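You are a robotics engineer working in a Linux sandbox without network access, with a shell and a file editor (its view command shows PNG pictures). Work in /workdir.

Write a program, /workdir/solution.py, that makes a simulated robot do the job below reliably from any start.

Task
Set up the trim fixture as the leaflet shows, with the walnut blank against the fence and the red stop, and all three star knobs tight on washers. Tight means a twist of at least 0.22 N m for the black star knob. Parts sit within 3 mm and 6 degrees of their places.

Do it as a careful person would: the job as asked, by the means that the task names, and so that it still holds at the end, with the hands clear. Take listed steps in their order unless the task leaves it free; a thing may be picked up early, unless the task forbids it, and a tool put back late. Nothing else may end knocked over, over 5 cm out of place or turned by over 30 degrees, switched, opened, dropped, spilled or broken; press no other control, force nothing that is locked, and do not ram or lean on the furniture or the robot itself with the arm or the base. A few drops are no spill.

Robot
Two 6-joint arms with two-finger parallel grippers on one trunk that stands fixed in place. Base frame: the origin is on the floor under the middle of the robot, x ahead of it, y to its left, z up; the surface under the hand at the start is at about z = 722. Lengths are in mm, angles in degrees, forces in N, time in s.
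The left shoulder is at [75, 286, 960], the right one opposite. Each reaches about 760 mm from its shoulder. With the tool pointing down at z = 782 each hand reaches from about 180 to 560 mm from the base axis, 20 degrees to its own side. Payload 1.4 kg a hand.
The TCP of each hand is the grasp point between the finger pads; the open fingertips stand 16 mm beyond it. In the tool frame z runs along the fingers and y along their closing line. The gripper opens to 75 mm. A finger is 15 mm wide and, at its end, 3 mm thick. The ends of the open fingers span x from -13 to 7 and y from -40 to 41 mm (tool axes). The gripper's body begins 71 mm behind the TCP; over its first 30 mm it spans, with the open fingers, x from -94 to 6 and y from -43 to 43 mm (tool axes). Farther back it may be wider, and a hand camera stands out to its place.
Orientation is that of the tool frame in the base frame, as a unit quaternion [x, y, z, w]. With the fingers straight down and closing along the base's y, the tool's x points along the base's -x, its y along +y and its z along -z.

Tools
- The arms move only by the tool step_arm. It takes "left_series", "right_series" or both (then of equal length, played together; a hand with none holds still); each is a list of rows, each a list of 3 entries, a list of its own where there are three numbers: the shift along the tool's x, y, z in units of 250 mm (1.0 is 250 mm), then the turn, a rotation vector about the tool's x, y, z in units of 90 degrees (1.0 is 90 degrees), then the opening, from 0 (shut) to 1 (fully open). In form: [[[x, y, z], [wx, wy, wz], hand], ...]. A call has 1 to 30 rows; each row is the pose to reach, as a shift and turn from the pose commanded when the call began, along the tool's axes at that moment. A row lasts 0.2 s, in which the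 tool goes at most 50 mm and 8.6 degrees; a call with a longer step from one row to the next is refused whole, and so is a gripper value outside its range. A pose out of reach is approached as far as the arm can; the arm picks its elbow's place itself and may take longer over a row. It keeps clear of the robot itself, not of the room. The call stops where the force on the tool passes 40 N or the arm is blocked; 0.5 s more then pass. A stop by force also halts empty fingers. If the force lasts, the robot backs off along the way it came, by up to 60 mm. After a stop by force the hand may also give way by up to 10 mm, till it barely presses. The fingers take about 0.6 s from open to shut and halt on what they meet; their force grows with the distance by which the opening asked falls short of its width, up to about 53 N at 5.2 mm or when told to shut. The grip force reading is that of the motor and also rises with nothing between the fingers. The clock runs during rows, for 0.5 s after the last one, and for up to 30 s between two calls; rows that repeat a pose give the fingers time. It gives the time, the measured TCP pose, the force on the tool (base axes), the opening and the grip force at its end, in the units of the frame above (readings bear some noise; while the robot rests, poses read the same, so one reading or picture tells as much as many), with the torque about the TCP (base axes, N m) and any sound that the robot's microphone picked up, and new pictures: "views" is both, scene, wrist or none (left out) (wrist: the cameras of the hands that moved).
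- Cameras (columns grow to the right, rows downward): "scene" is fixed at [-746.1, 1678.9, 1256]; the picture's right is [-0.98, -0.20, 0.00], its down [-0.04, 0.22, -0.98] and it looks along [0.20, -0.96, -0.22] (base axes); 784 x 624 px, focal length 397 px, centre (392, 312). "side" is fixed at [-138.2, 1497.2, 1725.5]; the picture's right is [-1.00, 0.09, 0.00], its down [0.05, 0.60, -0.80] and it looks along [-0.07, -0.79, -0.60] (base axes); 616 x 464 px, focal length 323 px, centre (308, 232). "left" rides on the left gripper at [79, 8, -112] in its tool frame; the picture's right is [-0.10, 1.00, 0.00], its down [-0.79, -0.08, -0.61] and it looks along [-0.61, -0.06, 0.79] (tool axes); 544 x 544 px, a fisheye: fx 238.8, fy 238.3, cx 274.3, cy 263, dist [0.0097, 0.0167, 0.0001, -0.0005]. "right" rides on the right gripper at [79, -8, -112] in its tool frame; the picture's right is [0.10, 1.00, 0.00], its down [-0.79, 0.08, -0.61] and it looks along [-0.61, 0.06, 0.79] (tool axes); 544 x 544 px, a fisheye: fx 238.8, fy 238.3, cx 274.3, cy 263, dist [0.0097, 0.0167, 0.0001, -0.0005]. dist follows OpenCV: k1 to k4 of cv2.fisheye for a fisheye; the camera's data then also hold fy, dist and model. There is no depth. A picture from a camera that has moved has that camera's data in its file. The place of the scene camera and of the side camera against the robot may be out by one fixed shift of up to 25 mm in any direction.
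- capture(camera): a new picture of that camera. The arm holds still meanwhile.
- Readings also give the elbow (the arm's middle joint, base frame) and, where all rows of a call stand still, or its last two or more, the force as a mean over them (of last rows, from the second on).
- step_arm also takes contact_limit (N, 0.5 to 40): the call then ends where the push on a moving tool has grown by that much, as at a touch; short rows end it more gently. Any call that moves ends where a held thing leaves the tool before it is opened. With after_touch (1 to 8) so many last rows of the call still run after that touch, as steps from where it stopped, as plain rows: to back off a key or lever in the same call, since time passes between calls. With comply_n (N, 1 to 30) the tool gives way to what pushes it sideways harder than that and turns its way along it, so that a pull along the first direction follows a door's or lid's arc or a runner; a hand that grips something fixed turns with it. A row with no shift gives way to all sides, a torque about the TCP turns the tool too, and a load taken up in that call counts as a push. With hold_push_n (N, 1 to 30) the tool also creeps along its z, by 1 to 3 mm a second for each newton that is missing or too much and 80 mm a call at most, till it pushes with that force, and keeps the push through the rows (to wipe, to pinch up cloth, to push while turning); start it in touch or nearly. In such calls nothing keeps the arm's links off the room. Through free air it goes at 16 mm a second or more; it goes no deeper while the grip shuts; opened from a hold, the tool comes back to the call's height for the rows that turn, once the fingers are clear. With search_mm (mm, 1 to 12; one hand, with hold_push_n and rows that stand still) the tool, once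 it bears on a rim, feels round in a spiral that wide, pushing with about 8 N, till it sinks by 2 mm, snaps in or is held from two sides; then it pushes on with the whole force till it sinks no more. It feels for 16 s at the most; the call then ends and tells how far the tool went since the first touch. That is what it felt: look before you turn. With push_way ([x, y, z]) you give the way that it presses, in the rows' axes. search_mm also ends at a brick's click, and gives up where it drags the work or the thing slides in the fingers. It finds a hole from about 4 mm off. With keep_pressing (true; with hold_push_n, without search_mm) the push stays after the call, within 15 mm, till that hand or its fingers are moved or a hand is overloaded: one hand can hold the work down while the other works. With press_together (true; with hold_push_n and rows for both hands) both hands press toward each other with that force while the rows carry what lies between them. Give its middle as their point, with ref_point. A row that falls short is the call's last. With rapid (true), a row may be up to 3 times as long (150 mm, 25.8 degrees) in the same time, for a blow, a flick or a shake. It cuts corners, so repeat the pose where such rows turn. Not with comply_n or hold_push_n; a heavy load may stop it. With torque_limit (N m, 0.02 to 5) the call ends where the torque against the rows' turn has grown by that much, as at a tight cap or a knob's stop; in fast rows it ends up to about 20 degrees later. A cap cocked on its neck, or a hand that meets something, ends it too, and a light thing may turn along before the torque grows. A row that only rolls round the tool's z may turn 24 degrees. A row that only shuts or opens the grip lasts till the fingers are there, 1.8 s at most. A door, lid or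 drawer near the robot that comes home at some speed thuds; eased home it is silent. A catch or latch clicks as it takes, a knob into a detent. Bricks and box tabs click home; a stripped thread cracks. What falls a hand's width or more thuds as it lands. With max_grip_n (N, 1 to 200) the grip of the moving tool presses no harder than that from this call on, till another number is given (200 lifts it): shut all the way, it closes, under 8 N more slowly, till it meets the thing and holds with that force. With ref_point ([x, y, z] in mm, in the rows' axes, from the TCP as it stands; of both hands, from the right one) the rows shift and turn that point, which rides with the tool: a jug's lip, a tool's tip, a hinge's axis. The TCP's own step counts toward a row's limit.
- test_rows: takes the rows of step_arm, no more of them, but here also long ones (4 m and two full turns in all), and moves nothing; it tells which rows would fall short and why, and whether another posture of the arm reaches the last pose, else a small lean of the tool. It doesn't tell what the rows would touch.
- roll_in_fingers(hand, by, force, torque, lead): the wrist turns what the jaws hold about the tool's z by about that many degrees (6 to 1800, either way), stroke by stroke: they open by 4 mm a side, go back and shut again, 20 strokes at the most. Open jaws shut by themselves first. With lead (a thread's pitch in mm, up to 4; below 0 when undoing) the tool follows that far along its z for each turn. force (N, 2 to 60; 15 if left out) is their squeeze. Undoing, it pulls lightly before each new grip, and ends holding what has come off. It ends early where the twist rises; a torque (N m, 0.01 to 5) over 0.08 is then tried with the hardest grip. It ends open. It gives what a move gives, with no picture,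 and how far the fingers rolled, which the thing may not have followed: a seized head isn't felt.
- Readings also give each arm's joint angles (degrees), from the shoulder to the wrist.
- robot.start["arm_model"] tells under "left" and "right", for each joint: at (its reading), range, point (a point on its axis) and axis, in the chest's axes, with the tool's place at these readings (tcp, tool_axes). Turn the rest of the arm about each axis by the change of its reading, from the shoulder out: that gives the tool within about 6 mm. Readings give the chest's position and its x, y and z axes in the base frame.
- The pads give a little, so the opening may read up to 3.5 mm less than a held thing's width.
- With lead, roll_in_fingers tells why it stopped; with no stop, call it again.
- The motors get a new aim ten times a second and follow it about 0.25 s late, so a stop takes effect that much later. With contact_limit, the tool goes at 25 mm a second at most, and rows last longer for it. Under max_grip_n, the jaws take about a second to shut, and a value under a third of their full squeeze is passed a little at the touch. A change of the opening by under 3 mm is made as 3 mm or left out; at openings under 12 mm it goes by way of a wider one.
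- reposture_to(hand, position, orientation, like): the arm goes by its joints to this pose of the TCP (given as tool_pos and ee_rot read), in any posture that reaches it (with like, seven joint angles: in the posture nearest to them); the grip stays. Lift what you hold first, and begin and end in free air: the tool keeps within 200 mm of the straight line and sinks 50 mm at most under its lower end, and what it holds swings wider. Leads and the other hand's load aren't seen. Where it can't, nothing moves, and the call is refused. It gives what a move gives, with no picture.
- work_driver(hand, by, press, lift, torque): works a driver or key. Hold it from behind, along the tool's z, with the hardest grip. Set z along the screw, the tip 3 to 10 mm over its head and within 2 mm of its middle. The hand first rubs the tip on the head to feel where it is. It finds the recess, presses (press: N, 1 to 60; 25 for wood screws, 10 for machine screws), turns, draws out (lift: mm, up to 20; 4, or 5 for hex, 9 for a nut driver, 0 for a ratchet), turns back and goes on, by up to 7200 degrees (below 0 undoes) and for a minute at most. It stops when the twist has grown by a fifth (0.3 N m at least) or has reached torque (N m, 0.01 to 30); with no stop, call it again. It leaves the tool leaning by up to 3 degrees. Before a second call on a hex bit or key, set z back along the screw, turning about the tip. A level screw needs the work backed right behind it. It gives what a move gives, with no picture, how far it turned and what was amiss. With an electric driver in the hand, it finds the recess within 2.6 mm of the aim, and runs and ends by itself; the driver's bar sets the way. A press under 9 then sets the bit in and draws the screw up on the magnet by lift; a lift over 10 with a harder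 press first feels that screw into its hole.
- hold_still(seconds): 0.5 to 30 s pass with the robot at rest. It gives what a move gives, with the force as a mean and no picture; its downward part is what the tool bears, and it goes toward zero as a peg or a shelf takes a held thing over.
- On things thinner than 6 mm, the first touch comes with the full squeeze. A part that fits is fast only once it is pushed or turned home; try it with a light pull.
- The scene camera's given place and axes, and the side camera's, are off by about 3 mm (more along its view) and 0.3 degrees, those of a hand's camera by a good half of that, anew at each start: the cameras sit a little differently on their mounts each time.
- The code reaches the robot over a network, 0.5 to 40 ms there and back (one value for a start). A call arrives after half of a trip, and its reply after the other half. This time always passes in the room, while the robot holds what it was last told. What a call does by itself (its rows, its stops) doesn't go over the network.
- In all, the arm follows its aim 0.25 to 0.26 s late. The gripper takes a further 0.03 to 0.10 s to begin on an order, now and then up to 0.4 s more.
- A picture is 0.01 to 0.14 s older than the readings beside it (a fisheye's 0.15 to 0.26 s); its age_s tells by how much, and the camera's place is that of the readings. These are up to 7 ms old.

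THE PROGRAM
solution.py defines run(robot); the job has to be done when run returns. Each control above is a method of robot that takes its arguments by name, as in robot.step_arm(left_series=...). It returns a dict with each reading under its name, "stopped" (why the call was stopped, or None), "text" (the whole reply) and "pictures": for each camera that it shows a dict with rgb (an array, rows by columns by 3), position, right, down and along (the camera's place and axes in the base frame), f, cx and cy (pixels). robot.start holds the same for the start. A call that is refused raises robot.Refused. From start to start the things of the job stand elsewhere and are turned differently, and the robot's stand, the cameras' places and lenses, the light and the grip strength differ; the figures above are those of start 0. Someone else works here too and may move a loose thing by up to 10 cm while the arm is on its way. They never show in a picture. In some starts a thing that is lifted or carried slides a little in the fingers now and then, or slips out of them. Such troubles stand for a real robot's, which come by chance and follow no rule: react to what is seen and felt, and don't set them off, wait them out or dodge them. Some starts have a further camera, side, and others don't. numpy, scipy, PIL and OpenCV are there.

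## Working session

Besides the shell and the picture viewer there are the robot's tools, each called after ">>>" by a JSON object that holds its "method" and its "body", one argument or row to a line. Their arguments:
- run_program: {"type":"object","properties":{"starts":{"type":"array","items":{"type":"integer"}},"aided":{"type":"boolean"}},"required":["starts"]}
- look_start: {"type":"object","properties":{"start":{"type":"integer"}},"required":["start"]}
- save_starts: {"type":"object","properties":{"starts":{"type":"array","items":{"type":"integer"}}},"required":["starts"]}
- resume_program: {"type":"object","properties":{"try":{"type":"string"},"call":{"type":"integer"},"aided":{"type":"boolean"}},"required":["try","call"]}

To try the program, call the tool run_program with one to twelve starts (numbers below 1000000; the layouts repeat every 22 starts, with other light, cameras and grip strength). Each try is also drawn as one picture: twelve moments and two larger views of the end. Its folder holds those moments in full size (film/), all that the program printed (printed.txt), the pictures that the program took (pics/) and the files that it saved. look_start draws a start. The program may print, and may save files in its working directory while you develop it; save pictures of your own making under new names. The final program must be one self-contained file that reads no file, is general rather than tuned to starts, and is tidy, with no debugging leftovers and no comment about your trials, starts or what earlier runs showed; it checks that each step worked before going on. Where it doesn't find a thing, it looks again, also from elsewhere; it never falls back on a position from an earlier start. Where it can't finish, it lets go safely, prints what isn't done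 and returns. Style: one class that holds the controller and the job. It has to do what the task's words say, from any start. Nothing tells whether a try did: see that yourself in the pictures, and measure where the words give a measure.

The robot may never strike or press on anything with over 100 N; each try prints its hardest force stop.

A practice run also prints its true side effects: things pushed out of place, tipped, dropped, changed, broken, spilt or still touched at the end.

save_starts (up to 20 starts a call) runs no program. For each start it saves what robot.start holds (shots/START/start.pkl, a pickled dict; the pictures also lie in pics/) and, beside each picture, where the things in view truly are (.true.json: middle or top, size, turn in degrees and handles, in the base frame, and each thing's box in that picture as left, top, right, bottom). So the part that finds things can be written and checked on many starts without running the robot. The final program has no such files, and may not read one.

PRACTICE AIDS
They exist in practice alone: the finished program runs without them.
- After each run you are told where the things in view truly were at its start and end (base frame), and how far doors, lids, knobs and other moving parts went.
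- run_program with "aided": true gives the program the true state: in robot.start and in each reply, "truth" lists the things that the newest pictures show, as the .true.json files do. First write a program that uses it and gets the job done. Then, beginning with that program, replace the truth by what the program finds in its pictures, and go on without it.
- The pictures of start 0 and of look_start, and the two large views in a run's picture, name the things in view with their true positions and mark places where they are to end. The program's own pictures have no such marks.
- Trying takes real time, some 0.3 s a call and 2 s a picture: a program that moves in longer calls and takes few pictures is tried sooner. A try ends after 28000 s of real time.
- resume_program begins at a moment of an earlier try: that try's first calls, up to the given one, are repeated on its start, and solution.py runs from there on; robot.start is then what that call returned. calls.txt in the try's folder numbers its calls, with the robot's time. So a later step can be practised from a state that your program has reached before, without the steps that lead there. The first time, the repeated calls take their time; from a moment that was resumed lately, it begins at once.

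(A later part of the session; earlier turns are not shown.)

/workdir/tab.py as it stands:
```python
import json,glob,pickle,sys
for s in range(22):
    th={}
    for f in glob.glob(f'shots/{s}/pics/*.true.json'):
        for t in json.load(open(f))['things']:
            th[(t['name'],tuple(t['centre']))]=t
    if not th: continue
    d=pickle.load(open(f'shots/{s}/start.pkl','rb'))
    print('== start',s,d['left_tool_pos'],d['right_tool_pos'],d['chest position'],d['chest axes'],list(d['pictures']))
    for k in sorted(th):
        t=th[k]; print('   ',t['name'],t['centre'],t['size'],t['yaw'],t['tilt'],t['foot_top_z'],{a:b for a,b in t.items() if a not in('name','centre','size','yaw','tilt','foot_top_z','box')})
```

View /tmp/a.png

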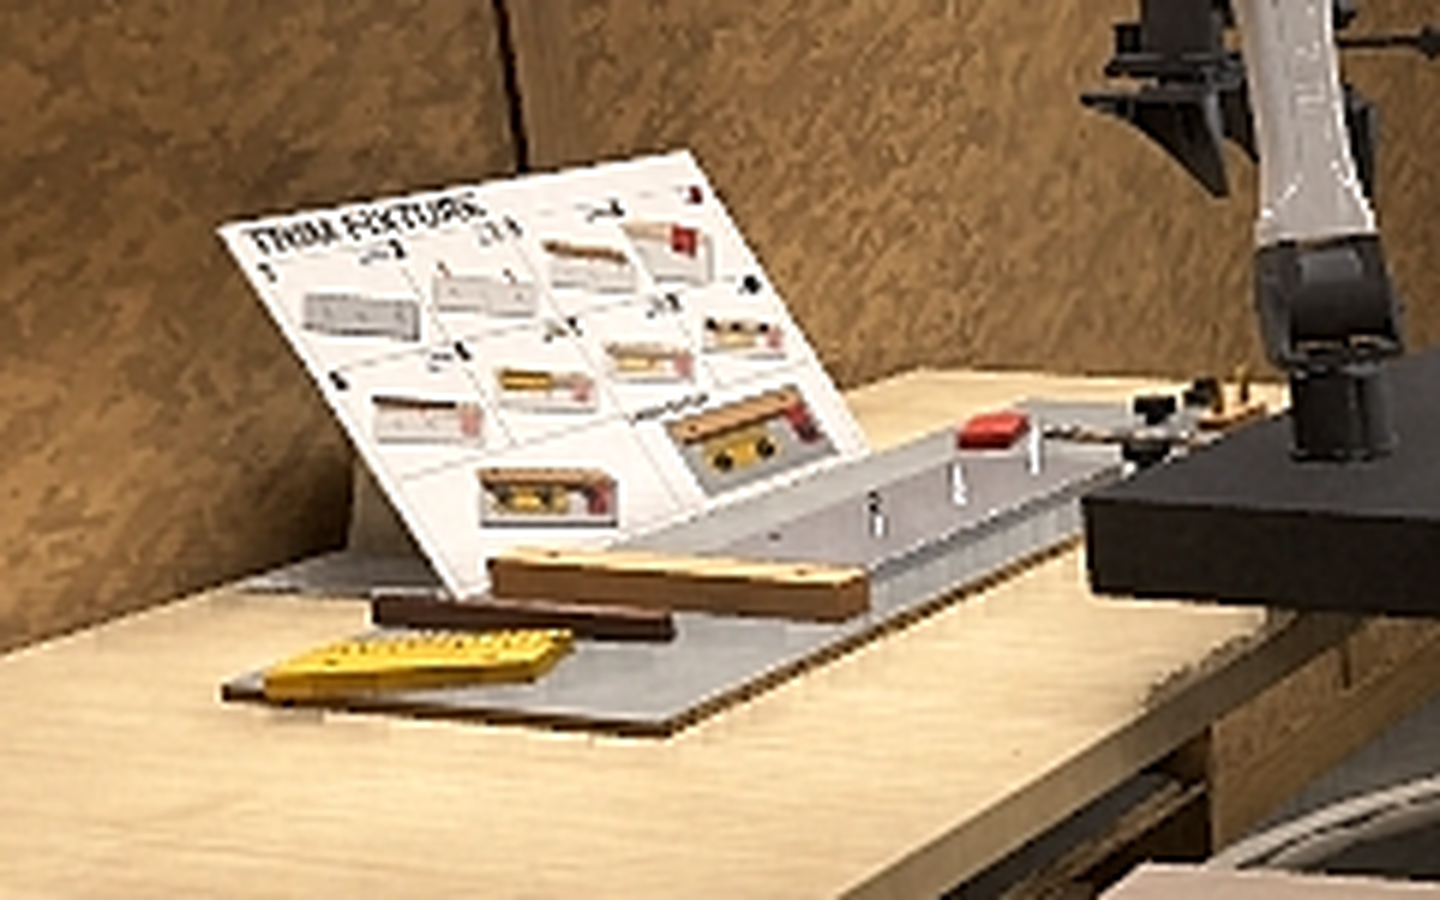

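View /tmp/b.png

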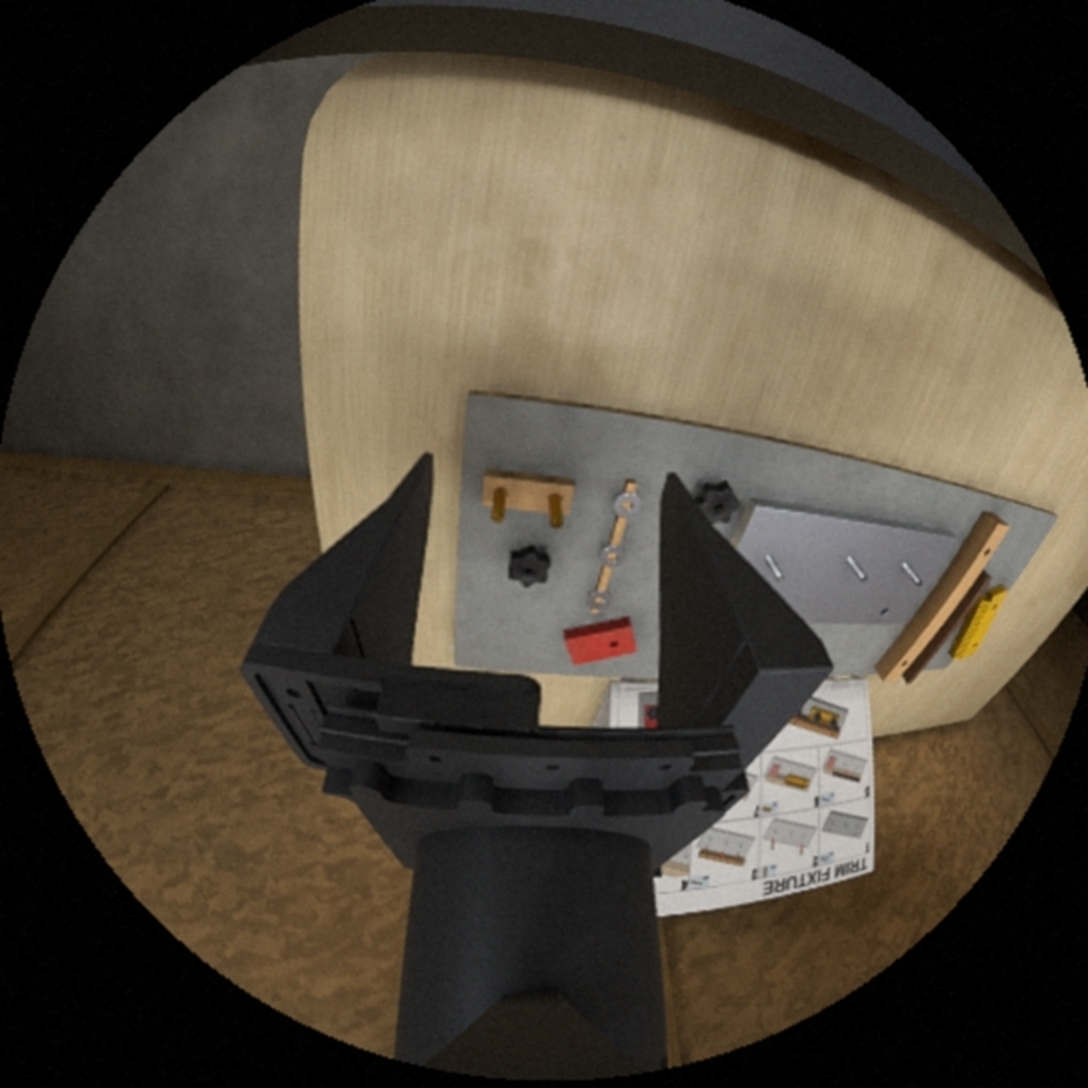

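```bash
cd /workdir; cat > solution.py <<'E'
import os, pickle, time
import numpy as np
from scipy.spatial.transform import Rotation as Rot

DOWN = np.array([[-1.,0,0],[0,1,0],[0,0,-1]])
def rz(a): return Rot.from_euler('z',a,degrees=True).as_matrix()
def ry(a): return Rot.from_euler('y',a,degrees=True).as_matrix()
def rx(a): return Rot.from_euler('x',a,degrees=True).as_matrix()

class J:
    def __init__(s, robot):
        s.r=robot; s.last=robot.start
        s.cmd={h:s.read(h) for h in ('left','right')}
        s.open={'left':1.,'right':1.}
    def read(s,h):
        return np.array(s.last[h+'_tool_pos'],float), Rot.from_quat(s.last[h+'_ee_rot']).as_matrix()
    def go(s,h,p,R,op=None,speed=40,views='none',hold=1,**kw):
        p0,R0=s.cmd[h]
        if op is None: op=s.open[h]
        d=R0.T@(np.array(p,float)-p0); w=Rot.from_matrix(R0.T@R).as_rotvec(degrees=True)
        n=max(1,int(np.ceil(max(np.linalg.norm(d)/speed,np.linalg.norm(w)/8))))
        rows=[[list(d*k/n/250),list(w*k/n/90),op] for k in list(range(1,n+1))+[n]*hold]
        t=time.time()
        s.last=s.r.step_arm(**{h+'_series':rows},views=views,**kw)
        s.cmd[h]=(np.array(p,float),R); s.open[h]=op
        q,Q=s.read(h)
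        print(h,'cmd',np.round(p,1),'err',np.round(q-p,1),np.round(Rot.from_matrix(Q@R.T).as_rotvec(degrees=True),2),'F',s.last[h+'_contact_force'],s.last[h+'_torque'],'j',s.last[h+'_joint angles'],s.last['stopped'],'t',s.last['time'],round(time.time()-t,2))
        return s.last

def run(robot):
    print(os.getcwd(), os.listdir('.'), os.path.exists('/workdir/tab.py'), os.cpu_count())
    j=J(robot)
    j.go('left',[400,140,930],DOWN,views='wrist')
    print(j.last['text'])
    j.go('left',[500,140,880],DOWN,views='wrist')
    j.go('left',[600,140,920],ry(-45)@DOWN,views='wrist')
    j.go('left',[680,140,940],ry(-60)@DOWN,views='wrist')
    j.go('left',[720,200,960],ry(-65)@DOWN,views='wrist')
    j.go('left',[720,80,960],ry(-65)@DOWN,views='wrist')
    j.go('left',[680,80,860],ry(-45)@DOWN,views='wrist')
    j.go('left',[680,200,860],ry(-45)@DOWN,views='wrist')
    j.go('left',[500,200,900],DOWN,views='wrist')
    print(robot.test_rows(left_series=[[[-1.2,0,0],[0,0,0],1]]))
E
```

```text
(no output)
```

>>> {"method": "run_program", "body": {
  "starts": [0],
  "aided": true
}}

```text
start 0: the program ran to its end; ended at 13 s after 10 calls; force stops 0; side effects: none; picture: runs/004_start0/film.png
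truly, at the start (base frame, mm): brass dowel pin middle [460.0, -183.0, 759.0], turned -90.0 degrees; brass dowel pin middle [460.0, -227.0, 759.0], turned -90.0 degrees; beech fence bar middle [545.0, 345.0, 749.0], turned 0.0 degrees; red stop block middle [631.0, -106.0, 742.0], turned -156.0 degrees; walnut edging blank middle [600.0, 418.0, 744.0], turned -178.0 degrees; yellow featherboard middle [592.0, 501.0, 742.0], turned -158.0 degrees; thick steel washer middle [460.0, -122.0, 743.0], turned -90.0 degrees; thick steel washer middle [515.0, -122.0, 743.0], turned -90.0 degrees; thick steel washer middle [570.0, -122.0, 743.0], turned -90.0 degrees; black star knob middle [443.0, -48.0, 746.0], turned -74.0 degrees; black star knob middle [530.0, -195.0, 746.0], turned 0.0 degrees; black star knob middle [558.0, -314.0, 734.0], turned -119.0 degrees; studded fixture plate middle [510.0, 140.0, 759.0], turned -90.0 degrees; fixture parts board middle [545.0, 140.0, 735.0], turned -90.0 degrees
truly, at the end (base frame, mm): brass dowel pin middle [460.0, -183.0, 759.0], turned -90.0 degrees; brass dowel pin middle [460.0, -227.0, 759.0], turned -90.0 degrees; beech fence bar middle [545.0, 345.0, 749.0], turned 0.0 degrees; red stop block middle [631.0, -106.0, 742.0], turned -156.0 degrees; walnut edging blank middle [600.0, 418.0, 744.0], turned -178.0 degrees; yellow featherboard middle [592.0, 501.0, 742.0], turned -158.0 degrees; thick steel washer middle [460.0, -122.0, 743.0], turned -90.0 degrees; thick steel washer middle [515.0, -122.0, 743.0], turned -90.0 degrees; thick steel washer middle [570.0, -122.0, 743.0], turned -90.0 degrees; black star knob middle [443.0, -48.0, 746.0], turned -74.0 degrees; black star knob middle [530.0, -195.0,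 746.0], turned 0.0 degrees; black star knob middle [558.0, -314.0, 734.0], turned -119.0 degrees; studded fixture plate middle [510.0, 140.0, 759.0], turned -90.0 degrees; fixture parts board middle [545.0, 140.0, 735.0], turned -90.0 degrees; trim fixture leaflet middle [820.0, 140.0, 855.0], turned -90.0 degrees
.0 mm and 0.0 degrees; no clear posture reaches the last pose from here)', 'left hand would fall short': 'row 1 (row 1: joint 4 at its end (1 is at the shoulder); short by 296.0 mm and 0.0 degrees; no clear posture reaches the last pose from here)', 'truth': [{'name': 'brass dowel pin', 'centre': [460.0, -183.0, 759.0], 'size': [10.0, 10.0, 50.0], 'yaw': -90.0, 'tilt': 0, 'foot_top_z': [734.0, 784.0]}, {'name': 'brass dowel pin', 'centre': [460.0, -227.0, 759.0], 'size': [10.0, 10.0, 50.0], 'yaw': -90.0, 'tilt': 0, 'foot_top_z': [734.0, 784.0]}, {'name': 'beech fence bar', 'centre': [545.0, 345.0, 749.0], 'size': [280.0, 30.0, 30.0], 'yaw': 0.0, 'tilt': 0, 'foot_top_z': [734.0, 764.0]}, {'name': 'red stop block', 'centre': [631.0, -106.0, 742.0], 'size': [44.0, 70.0, 16.0], 'yaw': -156.0, 'tilt': 0, 'foot_top_z': [734.0, 750.0]}, {'name': 'walnut edging blank', 'centre': [600.0, 418.0, 744.0], 'size': [220.0, 12.0, 20.0], 'yaw': -178.0, 'tilt': 0, 'foot_top_z': [734.0, 754.0]}, {'name': 'yellow featherboard', 'centre': [592.0, 501.0, 742.0], 'size': [150.0, 59.0, 16.0], 'yaw': -158.0, 'tilt': 0, 'foot_top_z': [734.0, 750.0]}, {'name': 'thick steel washer', 'centre': [460.0, -122.0, 743.0], 'size': [24.0, 23.0, 3.0], 'yaw': -90.0, 'tilt': 0, 'foot_top_z': [742.0, 745.0]}, {'name': 'thick steel washer', 'centre': [515.0, -122.0, 743.0], 'size': [24.0, 23.0, 3.0], 'yaw': -90.0, 'tilt': 0, 'foot_top_z': [742.0, 745.0]}, {'name': 'thick steel washer', 'centre': [570.0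, -122.0, 743.0], 'size': [24.0, 23.0, 3.0], 'yaw': -90.0, 'tilt': 0, 'foot_top_z': [742.0, 745.0]}, {'name': 'black star knob', 'centre': [443.0, -48.0, 746.0], 'size': [40.0, 35.0, 24.0], 'yaw': -74.0, 'tilt': 0, 'foot_top_z': [734.0, 758.0]}, {'name': 'black star knob', 'centre': [530.0, -195.0, 746.0], 'size': [40.0, 35.0, 24.0], 'yaw': 0.0, 'tilt': 0, 'foot_top_z': [734.0, 758.0]}, {'name': 'black star knob', 'centre': [558.0, -314.0, 734.0], 'size': [40.0, 35.0, 24.0], 'yaw': -119.0, 'tilt': 180, 'foot_top_z': [722.0, 746.0]}, {'name': 'studded fixture plate', 'centre': [510.0, 140.0, 759.0], 'size': [300.0, 140.0, 50.0], 'yaw': -90.0, 'tilt': 0, 'foot_top_z': [734.0, 784.0]}, {'name': 'fixture parts board', 'centre': [545.0, 140.0, 735.0], 'size': [800.0, 320.0, 26.0], 'yaw': -90.0, 'tilt': 0, 'foot_top_z': [722.0, 748.0]}, {'name': 'trim fixture leaflet', 'centre': [820.0, 140.0, 855.0], 'size': [420.0, 193.0, 265.0], 'yaw': -90.0, 'tilt': 0, 'foot_top_z': [722.0, 987.0]}], 'pictures': {}}
```

```bash
cd /workdir; ls -R runs/004_start0; cut -c1-400 runs/004_start0/printed.txt; cat runs/004_start0/calls.txt | cut -c1-300
```

```text
runs/004_start0:
calls.txt
film
film.png
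pics
printed.txt
solution.py

runs/004_start0/film:
00_0s.png
01_0s.png
02_6s.png
03_6s.png
04_6s.png
05_6s.png
06_12s.png
07_12s.png
08_12s.png
09_12s.png
10_13s.png
11_13s.png

runs/004_start0/pics:
000_left.json
000_left.png
000_right.json
000_right.png
000_scene.json
000_scene.png
000_side.json
000_side.png
001_left.json
001_left.png
002_left.json
002_left.png
003_left.json
003_left.png
004_left.json
004_left.png
006_left.json
006_left.png
007_left.json
007_left.png
008_left.json
008_left.png
009_left.json
009_left.png
011_left.json
011_left.png
/workdir/runs/004_start0 ['.link', 'solution.py', 'printed.txt', 'pics'] True 2
left cmd [400 140 930] err [-6.2 -0.2  1.5] [-0.11  0.92  0.46] F [-3.8, 1.2, -1.0] [-0.02, 0.04, 0.05] j [22.8, 32.4, 0.0, 74.0, 74.3, 89.6, 23.3] None t 1.8 2.38
time: 1.8
left_tool_pos: [393.8, 139.8, 931.5]
left_ee_rot: [-0.004, 1.0, -0.001, -0.008]
left_contact_force: [-3.8, 1.2, -1.0]
left_torque: [-0.02, 0.04, 0.05]
left_width: 75.0
left_grip_force: 0.1
left_joint angles: [22.8, 32.4, 0.0, 74.0, 74.3, 89.6, 23.3]
left_elbow: [208.8, 238.1, 1183.0]
right_tool_pos: [335.4, -207.5, 954.2]
right_ee_rot: [-0.002, 1.0, 0.008, 0.002]
right_contact_force: [-0.3, -0.3, 0.4]
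right_torque: [-0.01, -0.01, 0.0]
right_width: 75.0
right_grip_force: 0.0
right_joint angles: [15.8, 13.1, 0.0, 95.9, 70.6, 89.2, 15.6]
right_elbow: [137.1, -278.0, 1217.1]
left joints allow a turn about the tool's z of: [140.0, -90.0]
chest position: [0.0, -0.1, 959.9]
chest axes: [[1.0, 0.0, 0.0], [0.0, 1.0, 0.0], [0.0, 0.0, 1.0]]
left cmd [500 140 880] err [ 3.6 -6.5  7.2] [-1.15 -2.18  0.23] F [-3.8, 0.3, -0.4] [-0.06, -0.03, 0.02] j [18.7, 65.1, 0.0, 25.4, 87.1, 89.7, 19.0] None t 3.1 1.71
left cmd [600 140 920] err [ -2.3   1.2 -13.3] [-0.39  2.55  0.34] F [4.9, -1.9, 1.1] [-0.04, 0.04, 0.01] j [19.0, 39.6, 0.0, 75.2, 24.3, 102.7, 14.9] None t 5.0 2.25
left cmd [680 140 940] err [-9.7 -3.5 -2.2] [-0.56  1.69 -0.86] F [-5.1, 1.4, -0.2] [0.01, 0.07, -0.01] j [18.1, 45.1, 0.0, 68.7, 9.1, 104.3, 9.7] None t 6.3 1.58
left cmd [720 200 960] err [-7.   5.1  2.9] [-0.19  0.73  1.37] F [-5.7, 0.5, -0.9] [-0.03, 0.09, 0.05] j [10.6, 47.5, 0.0, 63.4, 5.4, 100.7, 5.4] None t 7.4 1.49
left cmd [720  80 960] err [-2.  -5.4 10.8] [-0.7  -1.43 -1.67] F [-7.6, 2.6, -1.6] [0.0, -0.04, -0.03] j [22.8, 60.1, 0.0, 39.6, 15.3, 109.1, 9.4] None t 8.8 1.68
left cmd [680  80 860] err [ 2.1 -2.9 13.9] [ 0.24 -2.18 -0.27] F [-1.8, 0.2, 0.7] [0.03, -0.05, 0.0] j [22.8, 73.7, 0.0, 21.5, 39.9, 106.5, 15.6] None t 10.2 1.64
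left cmd [680 200 860] err [ -5.4   6.1 -15.8] [0.51 2.08 1.45] F [2.6, -0.9, -0.6] [-0.03, 0.04, 0.06] j [10.4, 58.5, 0.0, 56.0, 23.2, 98.4, 8.3] None t 11.5 1.84
left cmd [500 200 900] err [5.5 4.2 7.8] [ 0.46 -2.06 -0.23] F [-3.9, 0.9, -1.0] [0.03, -0.03, 0.0] j [11.4, 58.0, 0.0, 34.4, 85.7, 90.9, 11.1] None t 13.4 2.17
{'stopped': None, 'text': 'left hand would fall short: row 1 (row 1: joint 4 at its end (1 is at the shoulder); short by 296.0 mm and 0.0 degrees; no clear posture reaches the last pose from here)', 'left hand would fall short': 'row 1 (row 1: joint 4 at its end (1 is at the shoulder); short by 296.0 mm and 0.0 degrees; no clear posture reaches the last pose from here)', 'truth': [{'name': 'brass 
1 1.8 s step_arm
2 3.1 s step_arm
3 5.0 s step_arm
4 6.3 s step_arm
5 7.4 s step_arm
6 8.8 s step_arm
7 10.2 s step_arm
8 11.5 s step_arm
9 13.4 s step_arm
10 13.4 s test_rows
```

View /workdir/runs/004_start0/film.png

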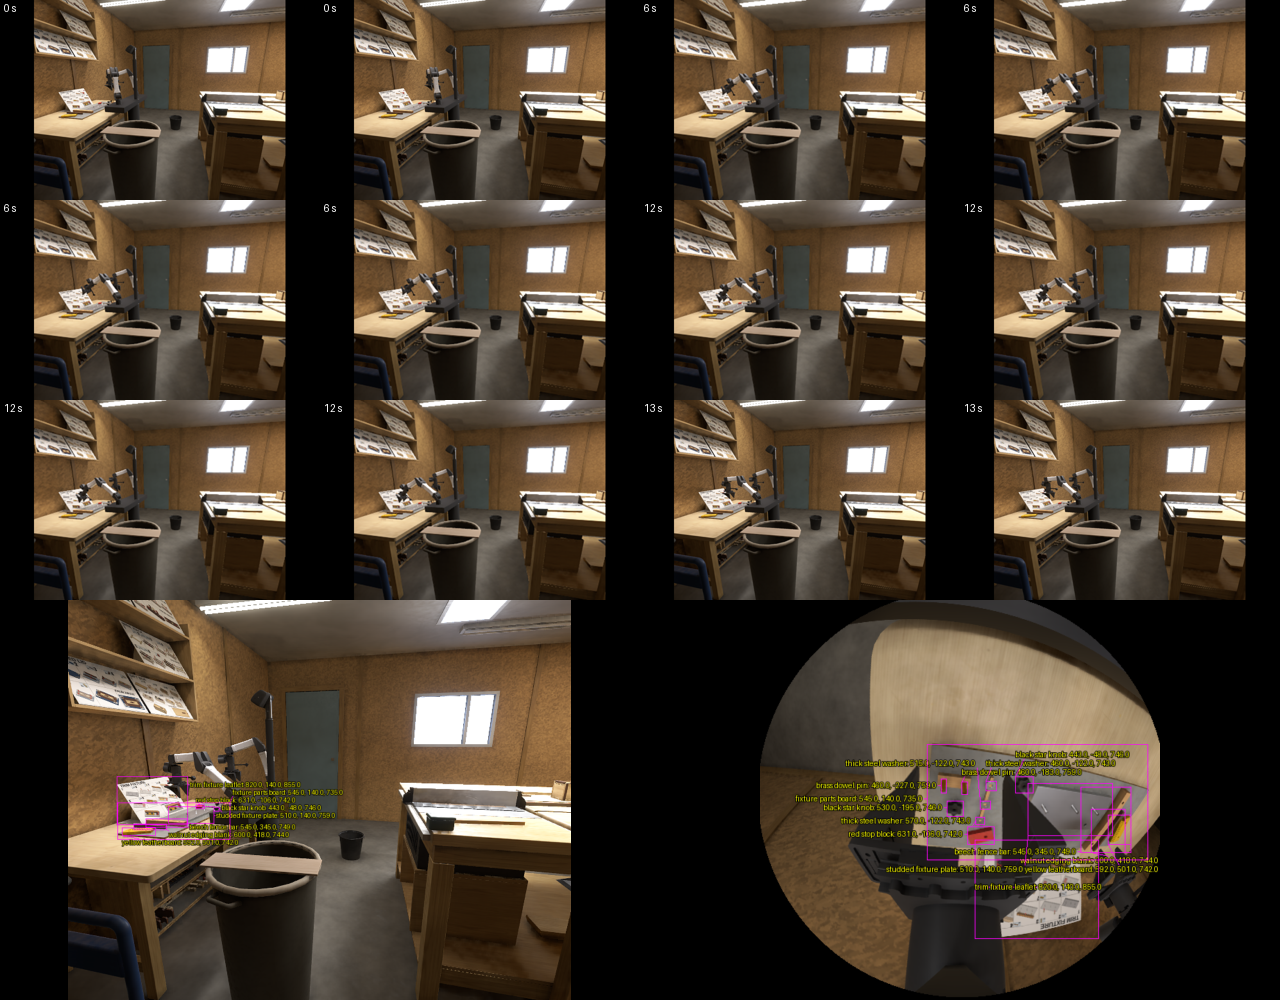

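```bash
cd /workdir; cat > mont.py <<'E'
import sys
from PIL import Image, ImageDraw
def mont(files,out,cols=3,scale=1.0,rot=180,crop=None):
    ims=[]
    for f in files:
        im=Image.open(f).convert('RGB')
        if crop: im=im.crop(crop)
        if rot: im=im.rotate(rot)
        im=im.resize((int(im.width*scale),int(im.height*scale)),Image.LANCZOS)
        ImageDraw.Draw(im).text((3,3),f.split('/')[-1],fill=(255,255,0))
        ims.append(im)
    w=max(i.width for i in ims);h=max(i.height for i in ims)
    M=Image.new('RGB',(w*min(cols,len(ims)),h*((len(ims)+cols-1)//cols)))
    for k,i in enumerate(ims): M.paste(i,((k%cols)*w,(k//cols)*h))
    M.save(out)
if __name__=='__main__':
    import argparse
    a=argparse.ArgumentParser(); a.add_argument('files',nargs='+'); a.add_argument('-o',default='/tmp/a.png'); a.add_argument('-c',type=int,default=3); a.add_argument('-s',type=float,default=1); a.add_argument('-r',type=int,default=180); a.add_argument('--crop',type=int,nargs=4)
    a=a.parse_args(); mont(a.files,a.o,a.c,a.s,a.r,a.crop)
E
python3 mont.py runs/004_start0/pics/00[1-9]_left.png runs/004_start0/pics/011_left.png
```

```text
(no output)
```

View /tmp/a.png

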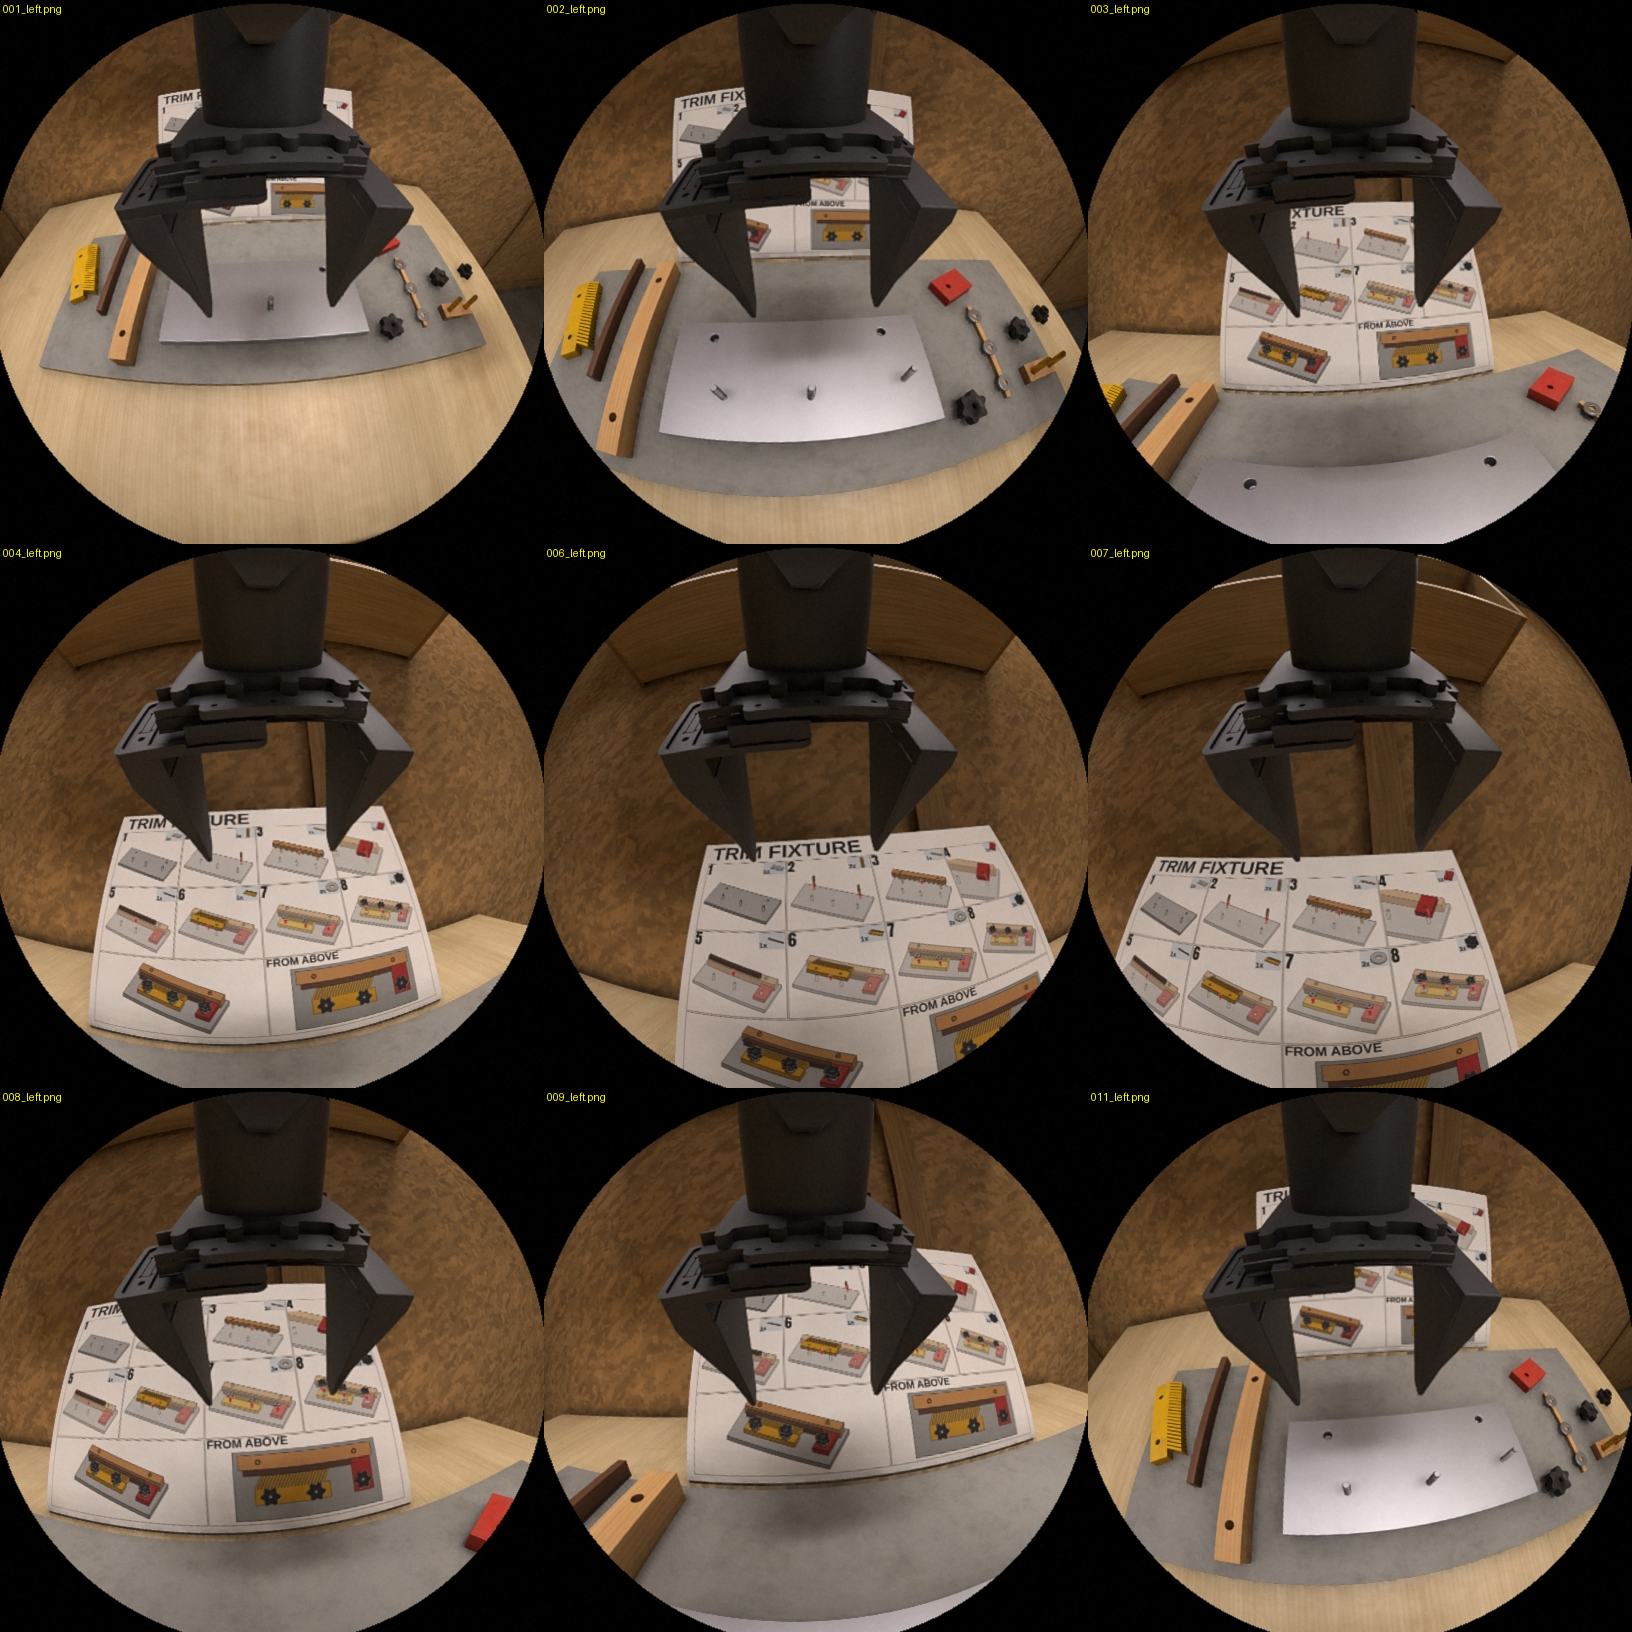

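```bash
cd /workdir; python3 -c "
from PIL import Image
a=Image.open('runs/004_start0/pics/008_left.png').rotate(180).crop((40,330,420,450)).resize((1520,480),Image.LANCZOS)
b=Image.open('runs/004_start0/pics/007_left.png').rotate(180).crop((20,300,420,510)).resize((1520,798),Image.LANCZOS)
M=Image.new('RGB',(1520,1278));M.paste(a,(0,0));M.paste(b,(0,480));M.save('/tmp/a.png')
Image.open('runs/004_start0/pics/002_left.png').rotate(180).crop((0,230,544,520)).resize((1632,870),Image.LANCZOS).save('/tmp/b.png')
"
```

```text
(no output)
```

View /tmp/a.png

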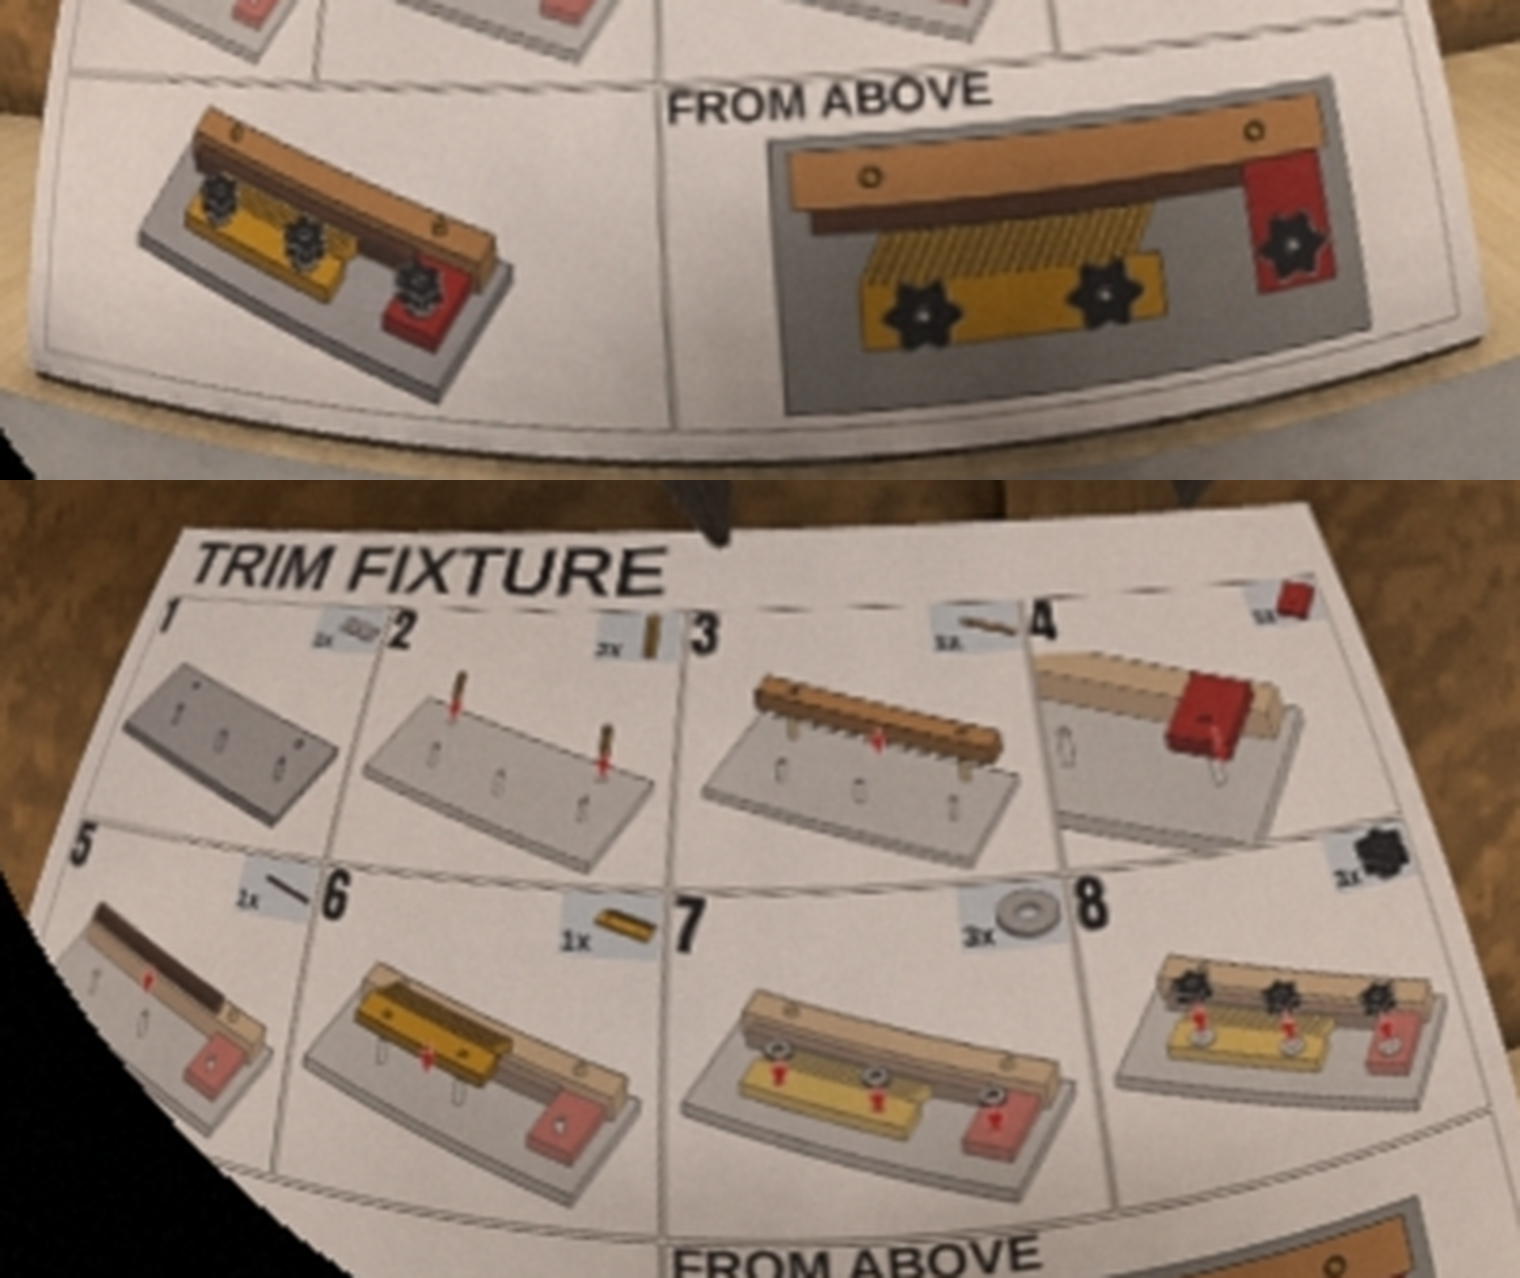

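View /tmp/b.png

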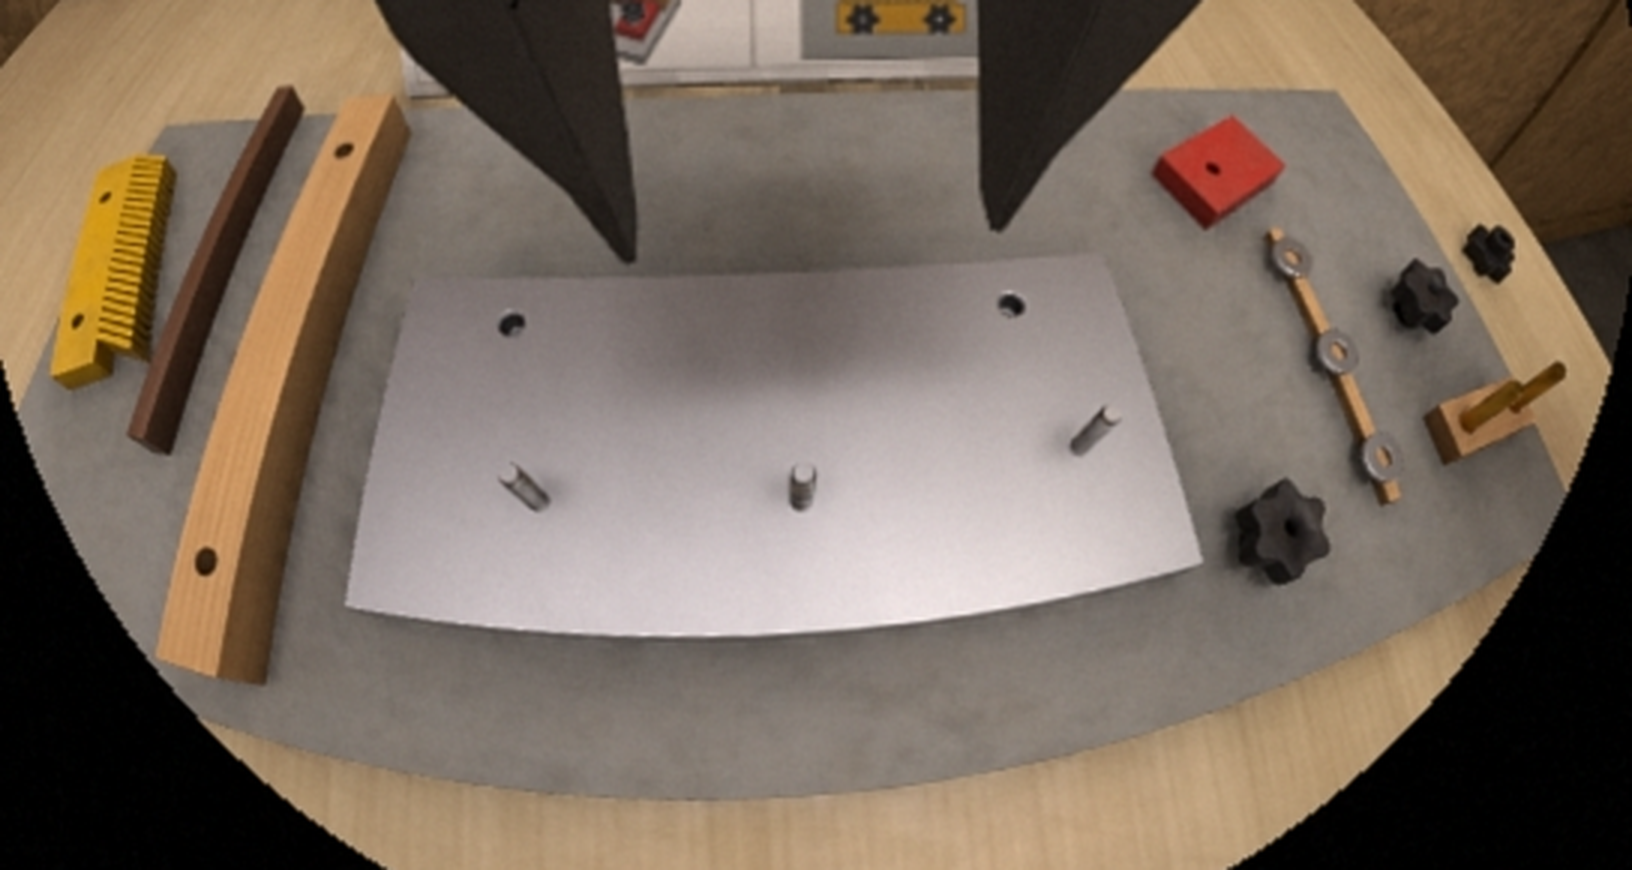

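```bash
mkdir -p /workdir/dev; cd /workdir/dev; pip list 2>/dev/null | head -40; which gcc g++ cc clang; cat > kin.py <<'E'
import numpy as np
from scipy.spatial.transform import Rotation as Rot
DOWN = np.array([[-1.,0,0],[0,1,0],[0,0,-1]])
def rz(a): return Rot.from_euler('z',a,degrees=True).as_matrix()
def ry(a): return Rot.from_euler('y',a,degrees=True).as_matrix()
def rx(a): return Rot.from_euler('x',a,degrees=True).as_matrix()
def rotv(v):
    a=np.sqrt(v@v)
    if a<1e-12: return np.eye(3)
    k=v/a; K=np.array([[0,-k[2],k[1]],[k[2],0,-k[0]],[-k[1],k[0],0]])
    return np.eye(3)+np.sin(a)*K+(1-np.cos(a))*K@K
def logv(R): return Rot.from_matrix(R).as_rotvec()
J=[0,1,3,4,5,6]
class Kin:
    def __init__(s,m,chest):
        s.at=np.array(m['at'])[J]; s.rng=np.array(m['range'])[J]
        s.pt=np.array(m['point'])[J]+chest; ax=np.array(m['axis'])[J]; s.ax=ax/np.linalg.norm(ax,axis=1)[:,None]
        s.tcp=np.array(m['tcp'])+chest; s.R=Rot.from_matrix(np.array(m['tool_axes']).T).as_matrix()
    def fk(s,q,jac=False):
        R=np.eye(3);t=np.zeros(3);P=[];A=[]
        for i in range(6):
            P.append(R@s.pt[i]+t);A.append(R@s.ax[i])
            Ri=rotv(s.ax[i]*np.radians(q[i]-s.at[i]))
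            t=t+R@(s.pt[i]-Ri@s.pt[i]);R=R@Ri
        p=R@s.tcp+t
        if not jac: return p,R@s.R
        A=np.array(A);P=np.array(P)
        return p,R@s.R,np.vstack([np.cross(A,p-P).T,A.T])*np.pi/180,P
    def ik(s,p,R,q=None):
        q=np.array([0,40,70,60,90,0.]) if q is None else np.array(q,float)
        W=np.array([1,1,1,200,200,200.])
        for it in range(40):
            pp,RR,Jm,_=s.fk(q,True)
            e=np.r_[p-pp,logv(R@RR.T)]*W
            if np.linalg.norm(e)<0.01: break
            A=Jm*W[:,None]
            dq=np.linalg.solve(A.T@A+0.01*np.eye(6),A.T@e)
            q=np.clip(q+dq*min(1,20/np.abs(dq).max()),s.rng[:,0],s.rng[:,1])
        return q,np.linalg.norm(e)
E
cat > t1.py <<'E'
from kin import *
import pickle
d=pickle.load(open('../shots/0/start.pkl','rb'))
K={h:Kin(d['arm_model'][h],np.array([0,0,960.])) for h in('left','right')}
for s in range(1,8):
    e=pickle.load(open(f'../shots/{s}/start.pkl','rb'))
    for h in K:
        p,R=K[h].fk(np.array(e[h+'_joint angles'])[J]); print(s,h,np.round(p-e[h+'_tool_pos'],2),np.round(np.degrees(logv(R@Rot.from_quat(e[h+'_ee_rot']).as_matrix().T)),2))
for q,p in [([18.7, 65.1, 25.4, 87.1, 89.7, 19.0],[503.6,133.5,887.2]),([22.8, 60.1, 39.6, 15.3, 109.1, 9.4],[718,74.6,970.8])]: print(K['left'].fk(q)[0]-p)
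k=K['left']
for z in (745,770,800,830,870,900,950):
  print('z',z,end=': ')
  for tilt in (0,5,10,15,20,25,30,35,40,45):
    best=0;b2=0;q=None
    for r in range(380,760,5):
        q,e=k.ik(np.array([60+r,300,z]),ry(-tilt)@DOWN,q)
        if e<0.1: best=r
        if e<0.1 and q[2]>25 and q[3]<83: b2=r
    print(f'{tilt}:{best}/{b2}',end=' ')
  print()
E
python3 t1.py
```

```text
1 left [ 0.31  0.21 -0.1 ] [ 0.   -0.05  0.07]
1 right [ 0.04 -0.13  0.06] [ 0.   -0.04 -0.07]
2 left [0.39 0.03 0.31] [ 0.02 -0.07 -0.08]
2 right [0.23 0.44 0.44] [ 0.09 -0.11 -0.04]
3 left [-0.03 -0.15  0.14] [ 0.04 -0.11 -0.06]
3 right [-0.06 -0.01  0.08] [ 0.01 -0.05 -0.15]
4 left [-0.05 -0.03  0.22] [-0.11 -0.01  0.07]
4 right [-0.28  0.07 -0.19] [-0.08  0.06  0.18]
5 left [ 0.19  0.06 -0.2 ] [-0.03 -0.08 -0.03]
5 right [-0.16 -0.12 -0.03] [ 0.03  0.05 -0.15]
6 left [ 0.4  -0.02  0.37] [-0.09 -0.06  0.16]
6 right [ 0.04 -0.31  0.13] [-0.   -0.1  -0.04]
7 left [ 0.    0.09 -0.29] [0.03 0.06 0.08]
7 right [-0.18  0.13  0.11] [-0.07 -0.02  0.05]
[0.03965068 0.31172488 0.02692195]
[-0.0325778   0.47190871  0.66552327]
z 745: 0:490/485 5:510/510 10:530/530 15:555/550 20:575/570 25:595/595 30:615/615 35:635/635 40:655/650 45:670/670 
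z 770: 0:485/485 5:510/505 10:530/525 15:550/550 20:570/570 25:595/590 30:615/610 35:635/630 40:655/650 45:675/670 
z 800: 0:485/480 5:505/500 10:525/525 15:545/545 20:570/565 25:590/585 30:610/610 35:630/630 40:650/650 45:670/670 
z 830: 0:480/475 5:500/495 10:520/515 15:540/540 20:565/560 25:585/580 30:605/605 35:625/625 40:650/645 45:670/665 
z 870: 0:465/460 5:490/485 10:510/505 15:530/530 20:550/550 25:575/570 30:595/595 35:620/615 40:640/635 45:660/660 
z 900: 0:450/440 5:475/470 10:500/495 15:520/515 20:540/540 25:565/560 30:585/585 35:610/605 40:630/630 45:655/650 
z 950: 0:415/395 5:445/435 10:475/465 15:500/495 20:520/515 25:545/540 30:565/565 35:590/585 40:615/610 45:635/635 which: no gcc in (/usr/local/sbin:/usr/local/bin:/usr/sbin:/usr/bin:/sbin:/bin)
which: no g++ in (/usr/local/sbin:/usr/local/bin:/usr/sbin:/usr/bin:/sbin:/bin)
which: no cc in (/usr/local/sbin:/usr/local/bin:/usr/sbin:/usr/bin:/sbin:/bin)
which: no clang in (/usr/local/sbin:/usr/local/bin:/usr/sbin:/usr/bin:/sbin:/bin)
```

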